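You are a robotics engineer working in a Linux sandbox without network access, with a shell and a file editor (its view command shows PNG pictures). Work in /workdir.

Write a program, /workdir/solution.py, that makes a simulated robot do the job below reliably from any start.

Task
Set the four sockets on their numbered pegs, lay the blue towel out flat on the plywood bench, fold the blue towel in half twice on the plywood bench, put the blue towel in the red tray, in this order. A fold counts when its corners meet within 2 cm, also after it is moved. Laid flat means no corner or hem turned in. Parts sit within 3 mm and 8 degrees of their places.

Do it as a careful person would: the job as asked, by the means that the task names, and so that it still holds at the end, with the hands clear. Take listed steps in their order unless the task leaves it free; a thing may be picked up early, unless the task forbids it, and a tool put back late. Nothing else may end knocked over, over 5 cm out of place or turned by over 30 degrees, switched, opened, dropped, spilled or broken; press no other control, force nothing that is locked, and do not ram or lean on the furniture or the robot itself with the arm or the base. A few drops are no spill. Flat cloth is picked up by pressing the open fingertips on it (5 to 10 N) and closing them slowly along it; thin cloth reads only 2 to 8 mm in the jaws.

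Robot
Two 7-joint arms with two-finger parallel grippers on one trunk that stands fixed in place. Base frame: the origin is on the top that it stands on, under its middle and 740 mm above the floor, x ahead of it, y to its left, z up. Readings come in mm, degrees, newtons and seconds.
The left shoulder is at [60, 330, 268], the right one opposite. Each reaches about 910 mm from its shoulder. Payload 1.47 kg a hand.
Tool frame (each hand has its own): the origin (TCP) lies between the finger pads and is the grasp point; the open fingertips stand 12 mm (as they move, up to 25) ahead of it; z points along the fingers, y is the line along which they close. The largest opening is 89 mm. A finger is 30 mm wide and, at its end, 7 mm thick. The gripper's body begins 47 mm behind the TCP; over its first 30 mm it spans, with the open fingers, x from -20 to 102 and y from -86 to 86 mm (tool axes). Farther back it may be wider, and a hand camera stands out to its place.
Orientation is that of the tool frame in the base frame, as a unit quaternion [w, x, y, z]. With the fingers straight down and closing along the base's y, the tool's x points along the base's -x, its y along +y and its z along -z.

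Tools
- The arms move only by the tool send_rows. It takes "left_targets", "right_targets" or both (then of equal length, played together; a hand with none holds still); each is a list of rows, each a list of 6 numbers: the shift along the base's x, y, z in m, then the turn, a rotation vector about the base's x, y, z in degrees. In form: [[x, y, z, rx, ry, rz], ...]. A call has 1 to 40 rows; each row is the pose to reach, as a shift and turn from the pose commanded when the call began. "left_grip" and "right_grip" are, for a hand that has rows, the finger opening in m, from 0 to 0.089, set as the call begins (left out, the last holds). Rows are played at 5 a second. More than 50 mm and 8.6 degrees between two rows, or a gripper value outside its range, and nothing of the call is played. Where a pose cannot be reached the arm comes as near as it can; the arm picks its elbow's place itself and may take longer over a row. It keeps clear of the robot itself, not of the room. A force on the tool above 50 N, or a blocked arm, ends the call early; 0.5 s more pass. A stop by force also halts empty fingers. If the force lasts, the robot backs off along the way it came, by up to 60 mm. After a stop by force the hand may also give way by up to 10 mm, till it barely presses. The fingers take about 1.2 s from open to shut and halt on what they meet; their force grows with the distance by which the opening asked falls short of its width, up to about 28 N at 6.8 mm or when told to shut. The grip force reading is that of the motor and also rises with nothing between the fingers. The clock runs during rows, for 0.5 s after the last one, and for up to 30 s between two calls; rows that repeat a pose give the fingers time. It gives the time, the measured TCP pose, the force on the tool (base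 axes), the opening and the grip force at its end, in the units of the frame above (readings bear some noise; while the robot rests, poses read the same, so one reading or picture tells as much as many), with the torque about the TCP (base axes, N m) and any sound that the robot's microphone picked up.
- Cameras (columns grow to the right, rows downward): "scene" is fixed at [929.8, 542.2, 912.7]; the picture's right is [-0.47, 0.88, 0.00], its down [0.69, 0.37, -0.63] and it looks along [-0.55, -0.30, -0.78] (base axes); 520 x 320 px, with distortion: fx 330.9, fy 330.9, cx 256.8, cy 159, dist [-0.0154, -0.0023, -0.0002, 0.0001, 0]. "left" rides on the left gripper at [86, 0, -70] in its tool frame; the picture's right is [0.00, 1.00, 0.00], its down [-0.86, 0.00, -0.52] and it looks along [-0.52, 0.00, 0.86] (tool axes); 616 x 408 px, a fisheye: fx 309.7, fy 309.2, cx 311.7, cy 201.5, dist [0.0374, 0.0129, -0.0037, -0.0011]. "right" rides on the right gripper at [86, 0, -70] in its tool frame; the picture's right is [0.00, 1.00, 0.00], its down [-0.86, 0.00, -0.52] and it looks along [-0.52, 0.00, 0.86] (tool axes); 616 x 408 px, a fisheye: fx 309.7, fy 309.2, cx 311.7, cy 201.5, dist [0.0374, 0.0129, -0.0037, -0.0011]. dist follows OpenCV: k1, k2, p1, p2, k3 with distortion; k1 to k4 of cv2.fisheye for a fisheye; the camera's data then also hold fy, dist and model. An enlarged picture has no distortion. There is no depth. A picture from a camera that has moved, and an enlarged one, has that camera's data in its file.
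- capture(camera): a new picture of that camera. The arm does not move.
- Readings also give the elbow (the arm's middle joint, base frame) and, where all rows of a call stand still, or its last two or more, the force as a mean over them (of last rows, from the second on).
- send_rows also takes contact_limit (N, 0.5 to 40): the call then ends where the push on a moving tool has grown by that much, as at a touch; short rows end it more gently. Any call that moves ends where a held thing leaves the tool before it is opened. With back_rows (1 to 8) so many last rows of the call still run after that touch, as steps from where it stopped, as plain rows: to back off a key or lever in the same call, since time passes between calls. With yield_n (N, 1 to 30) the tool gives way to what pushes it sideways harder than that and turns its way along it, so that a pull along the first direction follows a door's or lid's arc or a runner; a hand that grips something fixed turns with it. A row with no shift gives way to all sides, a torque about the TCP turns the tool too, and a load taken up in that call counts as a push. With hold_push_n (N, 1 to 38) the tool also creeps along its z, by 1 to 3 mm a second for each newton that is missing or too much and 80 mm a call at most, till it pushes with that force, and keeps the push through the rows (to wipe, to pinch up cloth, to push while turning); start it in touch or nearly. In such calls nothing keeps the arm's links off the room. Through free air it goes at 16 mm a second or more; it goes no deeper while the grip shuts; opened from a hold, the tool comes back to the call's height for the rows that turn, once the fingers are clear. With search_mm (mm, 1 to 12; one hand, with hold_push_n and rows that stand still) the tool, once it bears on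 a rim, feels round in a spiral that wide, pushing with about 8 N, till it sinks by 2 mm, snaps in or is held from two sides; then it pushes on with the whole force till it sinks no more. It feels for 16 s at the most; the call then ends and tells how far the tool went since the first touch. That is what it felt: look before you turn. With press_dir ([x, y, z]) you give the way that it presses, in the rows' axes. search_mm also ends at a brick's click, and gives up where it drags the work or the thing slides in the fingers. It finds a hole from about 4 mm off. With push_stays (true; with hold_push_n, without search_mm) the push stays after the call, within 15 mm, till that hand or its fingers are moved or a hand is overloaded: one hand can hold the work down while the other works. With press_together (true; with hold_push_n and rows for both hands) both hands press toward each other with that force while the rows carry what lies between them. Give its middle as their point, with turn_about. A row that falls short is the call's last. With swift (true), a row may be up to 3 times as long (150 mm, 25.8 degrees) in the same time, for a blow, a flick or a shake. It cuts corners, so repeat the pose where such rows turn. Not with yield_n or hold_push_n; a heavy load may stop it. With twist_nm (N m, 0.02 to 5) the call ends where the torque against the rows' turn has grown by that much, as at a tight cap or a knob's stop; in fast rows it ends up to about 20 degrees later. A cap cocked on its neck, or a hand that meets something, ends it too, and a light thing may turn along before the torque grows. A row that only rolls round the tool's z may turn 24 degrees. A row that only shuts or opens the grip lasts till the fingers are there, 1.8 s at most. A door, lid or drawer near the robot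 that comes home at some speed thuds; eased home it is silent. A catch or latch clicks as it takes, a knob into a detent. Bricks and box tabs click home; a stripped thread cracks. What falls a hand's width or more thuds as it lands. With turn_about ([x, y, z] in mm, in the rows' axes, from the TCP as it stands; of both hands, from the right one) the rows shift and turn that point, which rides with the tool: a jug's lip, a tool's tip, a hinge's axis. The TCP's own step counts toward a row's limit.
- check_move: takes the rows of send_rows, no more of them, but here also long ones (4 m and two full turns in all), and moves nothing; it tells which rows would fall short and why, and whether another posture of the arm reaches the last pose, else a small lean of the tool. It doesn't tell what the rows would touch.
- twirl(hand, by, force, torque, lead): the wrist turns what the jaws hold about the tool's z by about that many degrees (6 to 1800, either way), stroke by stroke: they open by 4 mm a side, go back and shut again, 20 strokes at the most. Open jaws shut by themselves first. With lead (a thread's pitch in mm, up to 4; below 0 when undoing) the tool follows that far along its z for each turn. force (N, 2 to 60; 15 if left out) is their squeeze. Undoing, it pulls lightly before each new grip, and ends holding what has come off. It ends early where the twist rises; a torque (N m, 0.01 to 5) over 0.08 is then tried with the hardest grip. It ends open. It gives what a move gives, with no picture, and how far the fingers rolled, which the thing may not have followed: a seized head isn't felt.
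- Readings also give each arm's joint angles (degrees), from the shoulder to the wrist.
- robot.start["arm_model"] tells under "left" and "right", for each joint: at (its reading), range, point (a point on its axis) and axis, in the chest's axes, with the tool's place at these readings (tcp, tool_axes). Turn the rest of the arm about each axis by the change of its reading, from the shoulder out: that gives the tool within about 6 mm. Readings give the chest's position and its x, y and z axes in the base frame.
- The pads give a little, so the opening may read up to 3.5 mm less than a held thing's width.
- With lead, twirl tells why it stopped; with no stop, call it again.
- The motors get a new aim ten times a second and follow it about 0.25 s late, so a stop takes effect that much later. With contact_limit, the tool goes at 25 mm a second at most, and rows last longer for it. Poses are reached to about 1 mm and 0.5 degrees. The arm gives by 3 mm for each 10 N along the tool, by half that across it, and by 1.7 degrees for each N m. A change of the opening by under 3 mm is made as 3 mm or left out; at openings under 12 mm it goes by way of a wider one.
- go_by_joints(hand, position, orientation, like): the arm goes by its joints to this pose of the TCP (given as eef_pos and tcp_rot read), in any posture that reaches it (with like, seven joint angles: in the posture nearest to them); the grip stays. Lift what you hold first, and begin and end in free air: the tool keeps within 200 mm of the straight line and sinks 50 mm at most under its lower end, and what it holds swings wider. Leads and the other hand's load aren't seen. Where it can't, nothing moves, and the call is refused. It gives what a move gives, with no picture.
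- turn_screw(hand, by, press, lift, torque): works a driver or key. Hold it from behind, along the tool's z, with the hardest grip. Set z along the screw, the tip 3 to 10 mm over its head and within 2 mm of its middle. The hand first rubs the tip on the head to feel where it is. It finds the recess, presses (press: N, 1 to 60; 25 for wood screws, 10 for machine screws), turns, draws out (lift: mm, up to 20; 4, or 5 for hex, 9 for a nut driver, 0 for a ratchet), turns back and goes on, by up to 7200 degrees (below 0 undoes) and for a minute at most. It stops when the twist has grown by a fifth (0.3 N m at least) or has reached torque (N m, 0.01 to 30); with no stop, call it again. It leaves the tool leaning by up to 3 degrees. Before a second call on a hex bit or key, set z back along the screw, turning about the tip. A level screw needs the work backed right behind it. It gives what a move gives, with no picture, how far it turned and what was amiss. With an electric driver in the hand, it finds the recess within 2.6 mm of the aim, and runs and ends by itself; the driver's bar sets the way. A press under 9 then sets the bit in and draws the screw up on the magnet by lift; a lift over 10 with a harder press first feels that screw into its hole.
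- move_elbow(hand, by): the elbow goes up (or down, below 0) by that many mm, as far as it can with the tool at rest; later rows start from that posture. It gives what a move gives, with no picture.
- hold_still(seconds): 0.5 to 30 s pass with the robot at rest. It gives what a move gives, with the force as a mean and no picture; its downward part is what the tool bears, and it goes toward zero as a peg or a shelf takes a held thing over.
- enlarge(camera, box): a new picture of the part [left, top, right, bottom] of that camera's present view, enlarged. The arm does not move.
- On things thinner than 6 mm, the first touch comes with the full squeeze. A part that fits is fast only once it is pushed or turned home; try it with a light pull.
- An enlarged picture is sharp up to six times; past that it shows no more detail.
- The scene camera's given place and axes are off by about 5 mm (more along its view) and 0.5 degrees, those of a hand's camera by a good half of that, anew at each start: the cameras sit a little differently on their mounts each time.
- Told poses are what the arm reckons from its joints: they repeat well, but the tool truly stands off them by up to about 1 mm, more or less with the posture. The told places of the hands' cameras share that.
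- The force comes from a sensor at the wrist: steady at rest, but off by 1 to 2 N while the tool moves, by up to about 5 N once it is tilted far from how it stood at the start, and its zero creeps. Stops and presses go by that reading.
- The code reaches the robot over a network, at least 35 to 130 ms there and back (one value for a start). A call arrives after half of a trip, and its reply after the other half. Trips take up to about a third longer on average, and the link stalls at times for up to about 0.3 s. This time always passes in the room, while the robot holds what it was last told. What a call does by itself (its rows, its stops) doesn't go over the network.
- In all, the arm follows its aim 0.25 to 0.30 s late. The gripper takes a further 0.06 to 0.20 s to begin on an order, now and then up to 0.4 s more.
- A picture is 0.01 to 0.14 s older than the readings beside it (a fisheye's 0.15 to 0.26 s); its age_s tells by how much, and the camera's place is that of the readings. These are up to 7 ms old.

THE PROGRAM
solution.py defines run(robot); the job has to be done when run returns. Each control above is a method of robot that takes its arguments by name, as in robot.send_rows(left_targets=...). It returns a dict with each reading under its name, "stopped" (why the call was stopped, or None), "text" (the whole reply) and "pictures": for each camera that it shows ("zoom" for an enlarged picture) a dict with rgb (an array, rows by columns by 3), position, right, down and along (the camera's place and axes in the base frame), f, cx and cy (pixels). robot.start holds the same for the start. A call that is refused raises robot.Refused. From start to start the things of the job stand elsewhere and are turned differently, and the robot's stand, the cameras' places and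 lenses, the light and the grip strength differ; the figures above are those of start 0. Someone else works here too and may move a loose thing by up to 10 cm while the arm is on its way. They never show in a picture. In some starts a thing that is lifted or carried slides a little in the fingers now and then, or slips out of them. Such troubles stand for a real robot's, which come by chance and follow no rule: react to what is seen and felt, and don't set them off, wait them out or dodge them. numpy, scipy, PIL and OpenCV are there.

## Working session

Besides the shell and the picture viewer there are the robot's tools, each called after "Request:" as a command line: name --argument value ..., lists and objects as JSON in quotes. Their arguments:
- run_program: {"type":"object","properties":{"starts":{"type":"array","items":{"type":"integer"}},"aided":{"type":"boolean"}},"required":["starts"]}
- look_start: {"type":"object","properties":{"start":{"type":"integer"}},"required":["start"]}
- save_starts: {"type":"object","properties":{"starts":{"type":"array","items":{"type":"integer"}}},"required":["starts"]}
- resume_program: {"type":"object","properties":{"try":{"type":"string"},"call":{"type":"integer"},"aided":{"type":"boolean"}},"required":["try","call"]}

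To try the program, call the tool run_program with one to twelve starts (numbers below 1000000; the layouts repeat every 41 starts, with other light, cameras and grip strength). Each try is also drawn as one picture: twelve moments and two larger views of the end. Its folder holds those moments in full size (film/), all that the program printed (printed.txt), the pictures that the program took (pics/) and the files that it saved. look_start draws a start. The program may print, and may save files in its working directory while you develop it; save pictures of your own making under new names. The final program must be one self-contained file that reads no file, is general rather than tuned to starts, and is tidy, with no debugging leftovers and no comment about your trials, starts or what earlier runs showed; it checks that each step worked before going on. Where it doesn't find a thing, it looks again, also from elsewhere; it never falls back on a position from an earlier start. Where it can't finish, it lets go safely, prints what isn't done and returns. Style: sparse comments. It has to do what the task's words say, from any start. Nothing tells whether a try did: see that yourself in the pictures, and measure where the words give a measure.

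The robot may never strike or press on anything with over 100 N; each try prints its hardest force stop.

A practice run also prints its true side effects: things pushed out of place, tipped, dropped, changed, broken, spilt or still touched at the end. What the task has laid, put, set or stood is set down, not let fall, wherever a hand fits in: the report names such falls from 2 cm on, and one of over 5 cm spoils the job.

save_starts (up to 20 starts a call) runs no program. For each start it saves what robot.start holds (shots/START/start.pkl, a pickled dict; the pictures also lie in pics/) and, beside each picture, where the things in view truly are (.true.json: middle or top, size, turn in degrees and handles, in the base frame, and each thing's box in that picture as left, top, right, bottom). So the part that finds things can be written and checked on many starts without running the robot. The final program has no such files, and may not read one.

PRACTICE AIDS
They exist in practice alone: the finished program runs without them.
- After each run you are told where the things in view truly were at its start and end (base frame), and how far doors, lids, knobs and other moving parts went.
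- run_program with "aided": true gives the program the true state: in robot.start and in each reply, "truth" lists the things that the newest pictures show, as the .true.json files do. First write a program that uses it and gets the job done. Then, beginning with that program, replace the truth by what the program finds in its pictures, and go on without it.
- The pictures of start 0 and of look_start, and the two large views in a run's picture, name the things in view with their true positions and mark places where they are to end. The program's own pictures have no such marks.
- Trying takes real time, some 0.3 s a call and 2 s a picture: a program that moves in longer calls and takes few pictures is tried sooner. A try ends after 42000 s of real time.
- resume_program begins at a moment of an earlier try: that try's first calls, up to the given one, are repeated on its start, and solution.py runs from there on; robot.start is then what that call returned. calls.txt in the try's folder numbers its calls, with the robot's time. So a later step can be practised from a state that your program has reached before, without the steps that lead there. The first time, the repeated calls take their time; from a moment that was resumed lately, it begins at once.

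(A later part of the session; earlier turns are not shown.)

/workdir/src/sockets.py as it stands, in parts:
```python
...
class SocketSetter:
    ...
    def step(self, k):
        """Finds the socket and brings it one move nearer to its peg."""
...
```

View /workdir/tmp/m.png

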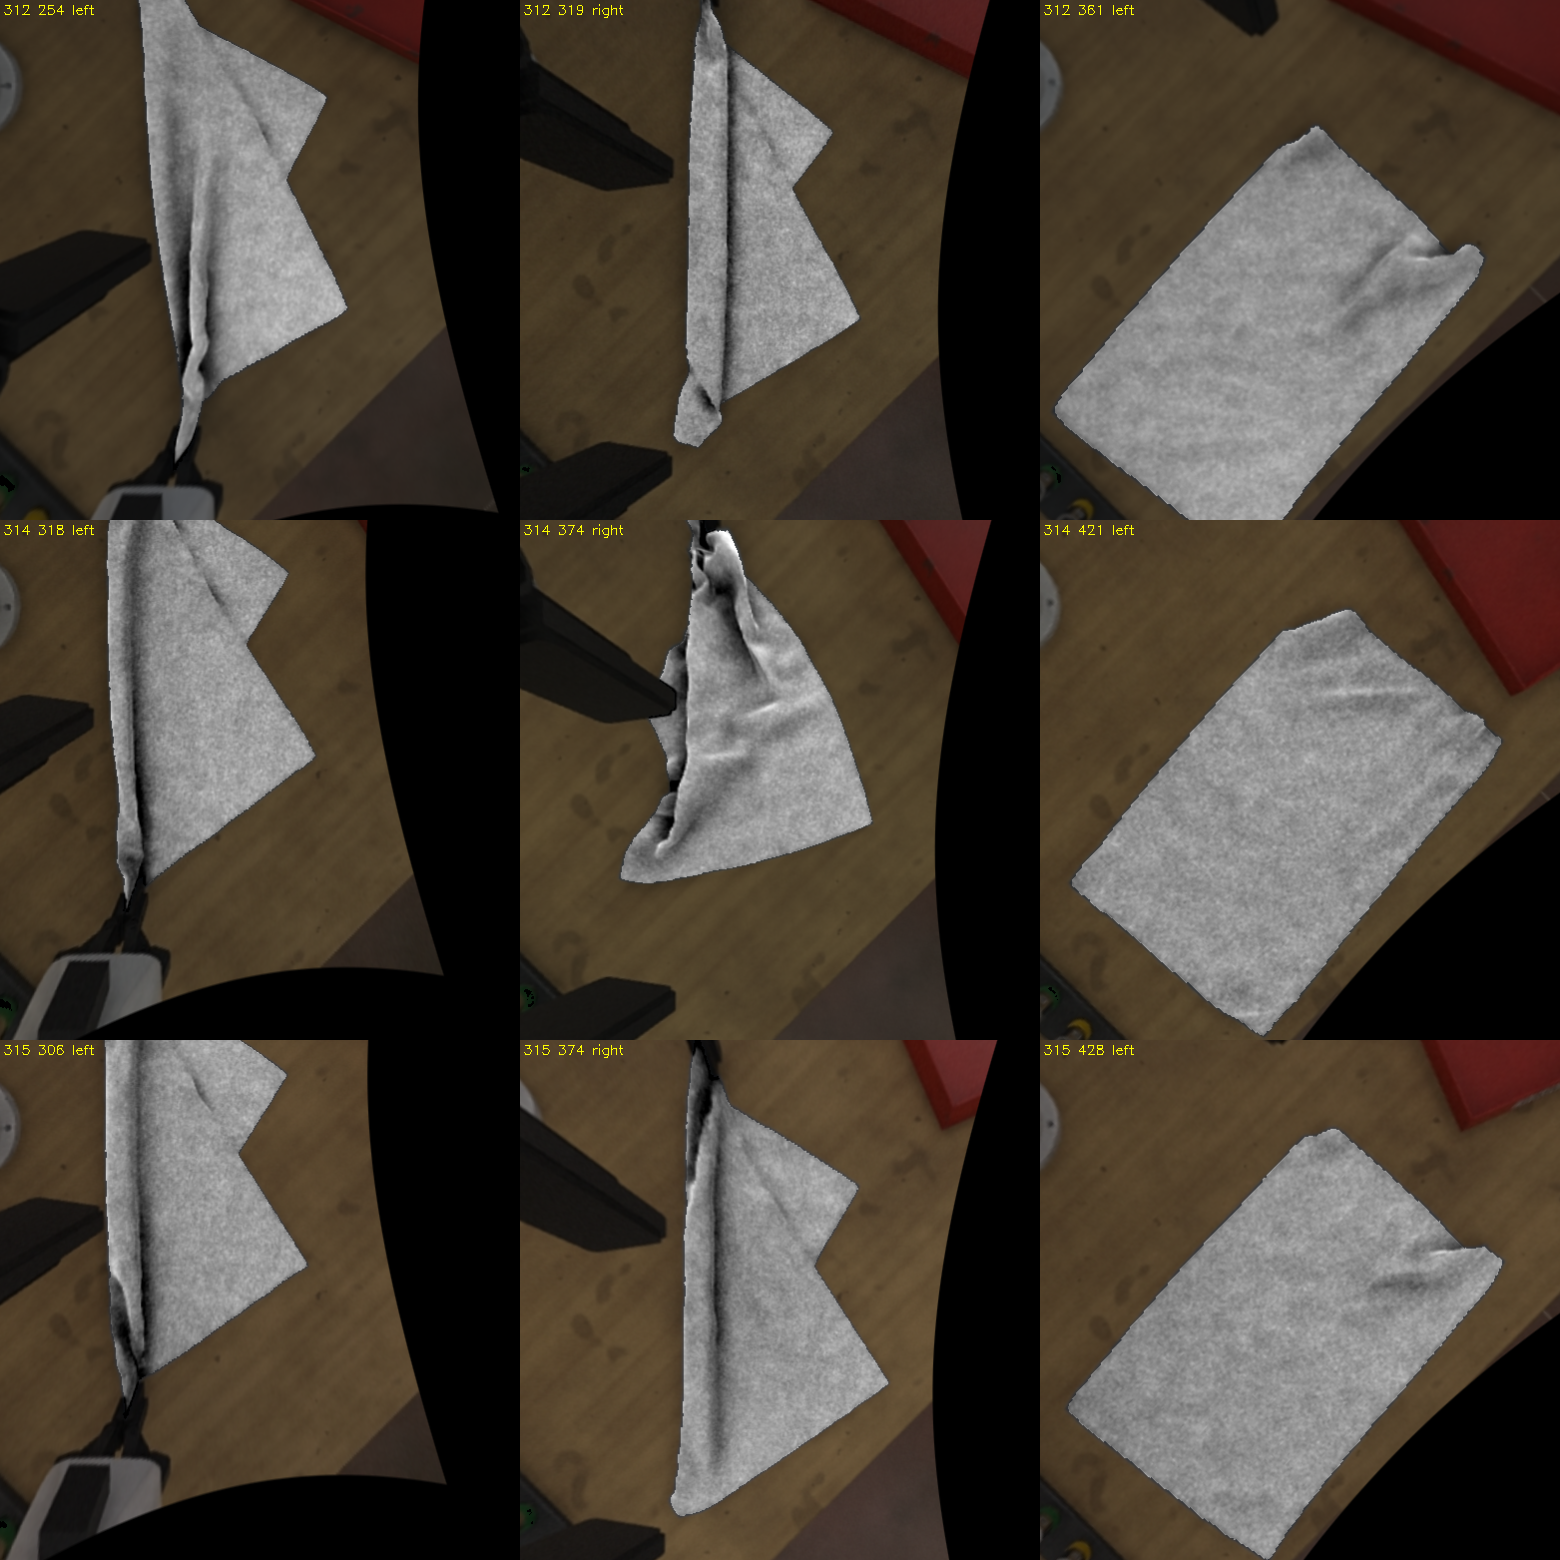

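```bash
cd /workdir; cat > tmp/hg2.py <<'E'
import sys,re,glob,numpy as np
np.set_printoptions(suppress=True,precision=0,linewidth=220)
def C(l): return np.array(eval(re.search(r'T (\[\[.*\]\])',l)[1]),float)
def U(v): return v/np.linalg.norm(v)
for d in sorted(sum((glob.glob(f'runs/{a}*') for a in sys.argv[1:]),[])):
    L=open(d+'/log.txt').read().split('\n'); step=''; hang=None
    for i,l in enumerate(L):
        if re.search('STEP (gather|spread|flatten|smooth|fold)',l): step=l.split('STEP ')[1]; hang=None
        if 'HANG T' in l and step in('gather','spread'): hang=C(l)
        m=re.search(r'Land\(\[(.*?)\] (\d+) n \[(.*?)\]',l)
        if m: n=U(np.array(m[3].split(),float))
        if 'LOOK' in l and hang is not None and ' T [[' in L[i+1]:
            f=C(L[i+1]); top=np.argsort(-hang[:,2])[:2]; e=U(f[top[0],:2]-f[top[1],:2]); s=np.sign(np.array([-e[1],e[0]])@n)
            eh=U(hang[top[0],:2]-hang[top[1],:2]); nh=s*np.array([-eh[1],eh[0]])
            tips=np.array(re.findall(r'\(\[ *(-?\d+)\. +(-?\d+)\.\] a(\d+) f(\d+)\)',l),float); o=''
            for k in sorted(top,key=lambda k:k%2):
                b=3-k; v=hang[b]-hang[k]; inward=U(hang[top[0]+top[1]-k,:2]-hang[k,:2]); dd=np.linalg.norm(tips[:,:2]-f[b,:2],axis=1); t=tips[dd.argmin()]
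                o+=' | c%d z%4.0f fwd%4.0f in%4.0f len%4.0f -> flaw%3.0f off%3.0f z%2.0f side%4.0f'%(b,hang[b,2],v[:2]@nh,v[:2]@inward,np.linalg.norm(v),t[3],dd.min(),f[b,2],np.linalg.norm(f[b]-f[k]))
            print(d[5:].replace('start','').ljust(8),step[:4],'n%4.0f'%np.degrees(np.arctan2(n[1],n[0])),o); hang=None
E
python3 tmp/hg2.py 132 133 134
```

```text
132_116  gath n  37  | c1 z  58 fwd -11 in  25 len 289 -> flaw  5 off  7 z 3 side 285 | c0 z  66 fwd -65 in -46 len 230 -> flaw  3 off  6 z 3 side 293
132_117  gath n  37  | c1 z  53 fwd -18 in  33 len 282 -> flaw  5 off  6 z 1 side 287 | c0 z  77 fwd -37 in -53 len 208 -> flaw  5 off  6 z 1 side 296
132_118  gath n  37  | c3 z  96 fwd  -0 in  22 len 232 -> flaw  4 off  8 z 1 side 279 | c2 z  72 fwd -65 in -34 len 222 -> flaw  4 off  6 z 3 side 292
132_119  gath n  37  | c3 z 106 fwd  16 in  31 len 233 -> flaw  8 off  8 z 1 side 257 | c2 z  76 fwd -85 in -22 len 228 -> flaw  5 off  6 z 1 side 292
132_119  spre n -37  | c3 z  82 fwd  11 in   9 len 182 -> flaw  4 off  6 z 1 side 269 | c2 z  75 fwd -37 in -22 len 218 -> flaw  4 off  6 z 1 side 291
132_121  gath n -37  | c3 z 109 fwd -15 in   6 len 223 -> flaw  9 off 18 z 1 side 227 | c2 z  76 fwd -48 in -24 len 215 -> flaw  6 off  5 z 1 side 292
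132_121  spre n -37  | c3 z  85 fwd  -2 in   1 len 206 -> flaw  4 off  4 z 1 side 252 | c2 z  70 fwd -31 in -25 len 215 -> flaw  2 off  5 z 1 side 292
132_121  spre n 143  | c1 z  56 fwd -15 in -13 len 241 -> flaw  5 off  6 z 1 side 288 | c0 z  81 fwd -37 in -40 len 202 -> flaw  3 off  4 z 1 side 291
132_122  gath n  37  | c1 z  53 fwd -10 in  29 len 294 -> flaw  4 off  4 z 3 side 293 | c0 z  77 fwd -33 in -52 len 204 -> flaw  3 off  4 z 1 side 296
132_123  gath n -37  | c1 z 207 fwd   9 in  49 len 142 -> flaw 26 off 96 z 1 side  92 | c0 z  81 fwd -49 in -12 len 211 -> flaw  4 off  9 z 4 side 288
132_123  gath n -37  | c1 z 115 fwd -31 in  29 len 220 -> flaw 13 off 24 z 1 side 231 | c0 z  77 fwd -28 in -39 len 212 -> flaw  6 off 11 z 3 side 293
132_123  spre n -37  | c1 z  82 fwd -48 in  19 len 214 -> flaw 12 off  7 z20 side 251 | c0 z  76 fwd -39 in -25 len 216 -> flaw  5 off 10 z 3 side 286
132_123  spre n -37  | c1 z 109 fwd -37 in  -2 len 181 -> flaw 11 off 11 z20 side 208 | c0 z  78 fwd -48 in  -6 len 219 -> flaw  4 off  8 z 3 side 293
132_124  gath n -37  | c1 z 109 fwd -12 in   9 len 224 -> flaw  4 off  8 z 2 side 259 | c0 z  68 fwd -56 in -20 len 230 -> flaw  2 off  6 z 1 side 290
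132_124  spre n -37  | c1 z  54 fwd -25 in   7 len 233 -> flaw  3 off  6 z 2 side 276 | c0 z 100 fwd -89 in -32 len 194 -> flaw  5 off  6 z 1 side 288
132_124  spre n 143  | c3 z  58 fwd -13 in -12 len 239 -> flaw  4 off  3 z 1 side 282 | c2 z  70 fwd -55 in -19 len 232 -> flaw  4 off  5 z 1 side 296
132_126  gath n  37  | c3 z  54 fwd -13 in  39 len 287 -> flaw  4 off  9 z 1 side 288 | c2 z  70 fwd -47 in -50 len 219 -> flaw  4 off  7 z 2 side 283
132_126  spre n -37  | c3 z  38 fwd   4 in  12 len 264 -> flaw  5 off  8 z 1 side 278 | c2 z  70 fwd -50 in -47 len 228 -> flaw  4 off  7 z 4 side 285
132_126  gath n  37  | c1 z  38 fwd -37 in  -8 len 246 -> flaw  5 off  6 z 8 side 273 | c0 z 124 fwd  12 in -19 len 204 -> flaw  6 off  3 z11 side 140
132_127  gath n -37  | c3 z 161 fwd -34 in  17 len 181 -> flaw 13 off 15 z13 side 164 | c2 z  79 fwd -26 in -12 len 209 -> flaw  4 off  7 z 4 side 290
132_128  gath n -37  | c1 z  72 fwd -32 in  13 len 255 -> flaw  4 off  7 z 1 side 283 | c0 z  69 fwd -23 in -38 len 216 -> flaw  5 off  7 z 1 side 269
132_128  spre n 143  | c3 z  55 fwd -21 in   0 len 251 -> flaw  4 off  4 z 1 side 284 | c2 z  77 fwd -30 in -38 len 213 -> flaw  5 off  4 z 1 side 293
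133_130  gath n -37  | c1 z 102 fwd  -5 in  12 len 228 -> flaw 11 off 24 z 1 side 228 | c0 z  75 fwd -20 in -37 len 211 -> flaw  5 off  7 z 1 side 293
133_130  spre n -37  | c1 z  83 fwd -14 in  -6 len 211 -> flaw 11 off 10 z 1 side 270 | c0 z  78 fwd -32 in -31 len 213 -> flaw  6 off  8 z 1 side 292
133_130  spre n -37  | c1 z  76 fwd -36 in   0 len 218 -> flaw  5 off  7 z 1 side 268 | c0 z  91 fwd -42 in -26 len 203 -> flaw  5 off  5 z 1 side 292
133_130  spre n 143  | c3 z  60 fwd -47 in   3 len 243 -> flaw  4 off  3 z 1 side 294 | c2 z  71 fwd -35 in -34 len 215 -> flaw  4 off  5 z 1 side 294
133_131  gath n  37  | c1 z  71 fwd -10 in -33 len 218 -> flaw  4 off  5 z 1 side 292 | c0 z 121 fwd -37 in  -2 len 217 -> flaw  3 off  5 z 4 side 248
133_131  spre n -37  | c1 z  60 fwd -30 in -10 len 232 -> flaw  5 off  6 z 1 side 296 | c0 z 111 fwd -93 in  -9 len 192 -> flaw  3 off  5 z 2 side 250
133_131  spre n 143  | c3 z  96 fwd  -7 in -40 len 209 -> flaw  4 off  4 z 1 side 285 | c2 z  69 fwd -61 in -10 len 220 -> flaw  3 off  3 z 1 side 293
133_132  gath n -37  | c3 z  74 fwd -77 in -22 len 244 -> flaw  4 off  5 z 2 side 289 | c2 z  60 fwd -26 in  25 len 288 -> flaw  4 off  3 z 9 side 283
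133_132  gath n  37  | c1 z  39 fwd -36 in -31 len 261 -> flaw  4 off  6 z 1 side 289 | c0 z  47 fwd -16 in  18 len 276 -> flaw  7 off  6 z 1 side 287
133_133  gath n -37  | c3 z 105 fwd   0 in   9 len 229 -> flaw  5 off  7 z 1 side 247 | c2 z  67 fwd -63 in -22 len 219 -> flaw  4 off  5 z 1 side 295
133_133  spre n 143  | c1 z  74 fwd -53 in -11 len 225 -> flaw  3 off  2 z 2 side 288 | c0 z  76 fwd -54 in -34 len 209 -> flaw  5 off  6 z 1 side 293
133_134  gath n  37  | c3 z  99 fwd  10 in  27 len 231 -> flaw 12 off 26 z 1 side 239 | c2 z  66 fwd -23 in -25 len 221 -> flaw  4 off  6 z 2 side 294
133_134  spre n -37  | c3 z  91 fwd   0 in  24 len 194 -> flaw 15 off 17 z 1 side 260 | c2 z  68 fwd -45 in -19 len 219 -> flaw  4 off  7 z 2 side 295
133_134  spre n -37  | c3 z 100 fwd -20 in   4 len 207 -> flaw 20 off 16 z 1 side 250 | c2 z  68 fwd -57 in -13 len 227 -> flaw  4 off  6 z 2 side 292
133_134  spre n -37  | c3 z 110 fwd -23 in -16 len 182 -> flaw 16 off 17 z 1 side 262 | c2 z  70 fwd -40 in  -0 len 225 -> flaw  4 off  6 z 2 side 259
133_135  gath n  37  | c3 z  53 fwd -12 in  23 len 290 -> flaw  6 off  9 z 1 side 289 | c2 z  76 fwd -35 in -28 len 235 -> flaw  6 off  5 z 5 side 294
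133_136  gath n 180  | c1 z 169 fwd -13 in  39 len 178 -> flaw  3 off  2 z 7 side 148 | c0 z  70 fwd -52 in  19 len 232 -> flaw  6 off  4 z 1 side 281
133_136  spre n 180  | c3 z  63 fwd  37 in  17 len 249 -> flaw 16 off 74 z 1 side  80 | c2 z  80 fwd  31 in -36 len 213 -> flaw 33 off 26 z 1 side  71
133_137  gath n  37  | c1 z  49 fwd -16 in  36 len 292 -> flaw  4 off  8 z 2 side 292 | c0 z  73 fwd -38 in -50 len 218 -> flaw  6 off  8 z 1 side 294
133_138  gath n  37  | c3 z 114 fwd -10 in  -3 len 213 -> flaw  4 off  7 z 1 side 280 | c2 z  65 fwd -11 in -12 len 221 -> flaw  5 off  4 z 1 side 287
133_139  gath n -37  | c1 z  50 fwd -37 in  15 len 279 -> flaw 11 off  6 z14 side 273 | c0 z  76 fwd  -7 in -55 len 211 -> flaw  3 off  6 z 1 side 292
133_139  spre n -37  | c1 z  68 fwd -36 in  -7 len 234 -> flaw  9 off  5 z14 side 276 | c0 z  76 fwd -29 in -39 len 210 -> flaw  4 off  7 z 1 side 289
133_139  gath n  37  | c1 z  74 fwd -31 in -39 len 219 -> flaw  5 off  4 z11 side 285 | c0 z  57 fwd  12 in   6 len 288 -> flaw  5 off  4 z 6 side 287
133_140  gath n 180  | c3 z 164 fwd -32 in  31 len 183 -> flaw  4 off  5 z 1 side 154 | c2 z  67 fwd -13 in  12 len 209 -> flaw  5 off  4 z 1 side 256
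133_140  spre n  -0  | c1 z  81 fwd -20 in  20 len 225 -> flaw 15 off 22 z 1 side 263 | c0 z  73 fwd -42 in -38 len 216 -> flaw  4 off  5 z 1 side 290
133_140  spre n  -0  | c1 z  83 fwd -18 in  16 len 216 -> flaw 16 off 20 z 1 side 269 | c0 z  78 fwd -42 in -30 len 212 -> flaw  4 off  5 z 1 side 289
133_140  spre n  -0  | c1 z  82 fwd -12 in  17 len 214 -> flaw 15 off 20 z 1 side 268 | c0 z  77 fwd -40 in -26 len 215 -> flaw  4 off  6 z 1 side 288
133_141  gath n  37  | c1 z  52 fwd -22 in  38 len 294 -> flaw  4 off  8 z 2 side 292 | c0 z  81 fwd -27 in -51 len 209 -> flaw  5 off  7 z 3 side 296
134_205  gath n -37  | c1 z 112 fwd  36 in  36 len 228 -> flaw  5 off  5 z 1 side 159 | c0 z  72 fwd   3 in -26 len 221 -> flaw  5 off  5 z 1 side 275
134_205  spre n 143  | c3 z  61 fwd -28 in   7 len 234 -> flaw  4 off  4 z 2 side 293 | c2 z  75 fwd -55 in -31 len 218 -> flaw  6 off  6 z 1 side 291
134_206  gath n -37  | c1 z  60 fwd -23 in  26 len 283 -> flaw  3 off  5 z 9 side 292 | c0 z  64 fwd -48 in -31 len 228 -> flaw  3 off  9 z 1 side 294
134_208  gath n  37  | c3 z  99 fwd -12 in   6 len 240 -> flaw  5 off  3 z 1 side 281 | c2 z  70 fwd -56 in -27 len 227 -> flaw  5 off  5 z 3 side 294
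134_209  gath n -37  | c3 z 108 fwd -38 in   3 len 217 -> flaw  4 off  6 z 4 side 209 | c2 z  71 fwd -49 in -18 len 229 -> flaw  5 off  8 z 1 side 294
134_209  spre n 127  | c1 z  77 fwd -20 in -23 len 228 -> flaw  4 off  4 z 5 side 287 | c0 z  77 fwd -30 in -24 len 218 -> flaw  7 off  1 z 1 side 290
134_210  gath n  37  | c3 z 111 fwd   8 in  14 len 218 -> flaw 14 off  9 z 1 side 268 | c2 z  65 fwd   4 in -18 len 221 -> flaw  4 off  6 z 1 side 294
134_210  spre n -37  | c3 z  83 fwd -18 in  -2 len 208 -> flaw 12 off 12 z 1 side 276 | c2 z  70 fwd -50 in -17 len 231 -> flaw  5 off  6 z 1 side 294
134_210  spre n -37  | c3 z  65 fwd  -4 in   4 len 230 -> flaw 11 off  9 z 1 side 245 | c2 z  73 fwd -70 in -27 len 233 -> flaw  4 off  8 z 1 side 292
134_211  gath n 180  | c3 z  34 fwd -29 in  -1 len 254 -> flaw  3 off  1 z 4 side 279 | c2 z 124 fwd  32 in   7 len 211 -> flaw  4 off  5 z 1 side 267
134_212  gath n -37  | c1 z  55 fwd -10 in  32 len 290 -> flaw  4 off  3 z 6 side 287 | c0 z  73 fwd -53 in -33 len 226 -> flaw  6 off  8 z 1 side 275
134_213  gath n  37  | c3 z 145 fwd -26 in  44 len 201 -> flaw 13 off 24 z 9 side 143 | c2 z  66 fwd -15 in   8 len 222 -> flaw  4 off  8 z 3 side 296
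134_213  gath n  37  | c1 z  60 fwd -19 in -14 len 239 -> flaw  4 off  9 z 1 side 292 | c0 z 127 fwd  28 in -21 len 198 -> flaw  4 off  5 z 4 side 185
134_213  spre n 143  | c3 z  59 fwd -28 in  -1 len 233 -> flaw  9 off  3 z 1 side 280 | c2 z  58 fwd -26 in -24 len 229 -> flaw  4 off  4 z 1 side 285
134_213  spre n 143  | c3 z 104 fwd -14 in -21 len 191 -> flaw 10 off  1 z 1 side 277 | c2 z  84 fwd -31 in  -9 len 211 -> flaw  4 off  5 z 1 side 295
134_214  gath n  37  | c3 z 104 fwd  -7 in   3 len 228 -> flaw  9 off 13 z 1 side 251 | c2 z  72 fwd -38 in -28 len 215 -> flaw  4 off  5 z 1 side 296
134_214  spre n -37  | c3 z  69 fwd  17 in  -3 len 230 -> flaw 10 off 14 z 1 side 256 | c2 z  76 fwd -36 in -39 len 217 -> flaw  4 off  8 z 1 side 295
134_214  spre n -37  | c3 z  73 fwd  -5 in  -0 len 232 -> flaw 13 off 15 z 1 side 242 | c2 z  77 fwd -37 in -38 len 216 -> flaw  4 off  8 z 1 side 294
134_214  spre n 143  | c1 z  52 fwd -25 in   4 len 249 -> flaw  4 off  7 z 4 side 279 | c0 z  81 fwd -14 in -31 len 193 -> flaw  5 off  2 z 4 side 242
134_218  gath n 180  | c1 z 105 fwd  -6 in   7 len 227 -> flaw  4 off  2 z 5 side 267 | c0 z  71 fwd -58 in -18 len 230 -> flaw  5 off  4 z 3 side 289
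134_235  gath n 180  | c3 z 103 fwd  12 in  17 len 232 -> flaw  5 off  5 z 1 side 261 | c2 z  68 fwd -64 in -26 len 230 -> flaw  5 off  6 z 1 side 285
```

```bash
cd /workdir && ls && wc -l src/*.py && diff -q solution.py sol_136.py
```

```text
__pycache__
b.sh
cn.py
ed.py
exp
last.sh
lg.sh
lib.py
log.txt
looks.py
mk.sh
old
pics
rp.py
runs
shots
show.sh
sim
sol_136.py
solution.py
src
src_bak123
src_bak132
src_bak133
src_bak134
src_bak135
src_bak136
start0
sum.py
t.sh
t_col.py
t_fing.py
t_fk.py
t_geo.py
t_lay.py
t_rail.py
t_sock.py
t_x.py
tmp
tools.py
v.sh
z.sh
   268 src/arms.py
   173 src/base.py
    93 src/bench.py
   244 src/cloth.py
    89 src/dbg.py
    63 src/dbg2.py
    38 src/edges.py
    84 src/eyes.py
   383 src/folder.py
    13 src/main.py
   402 src/sockets.py
   272 src/things.py
   654 src/towel.py
  2776 total
```

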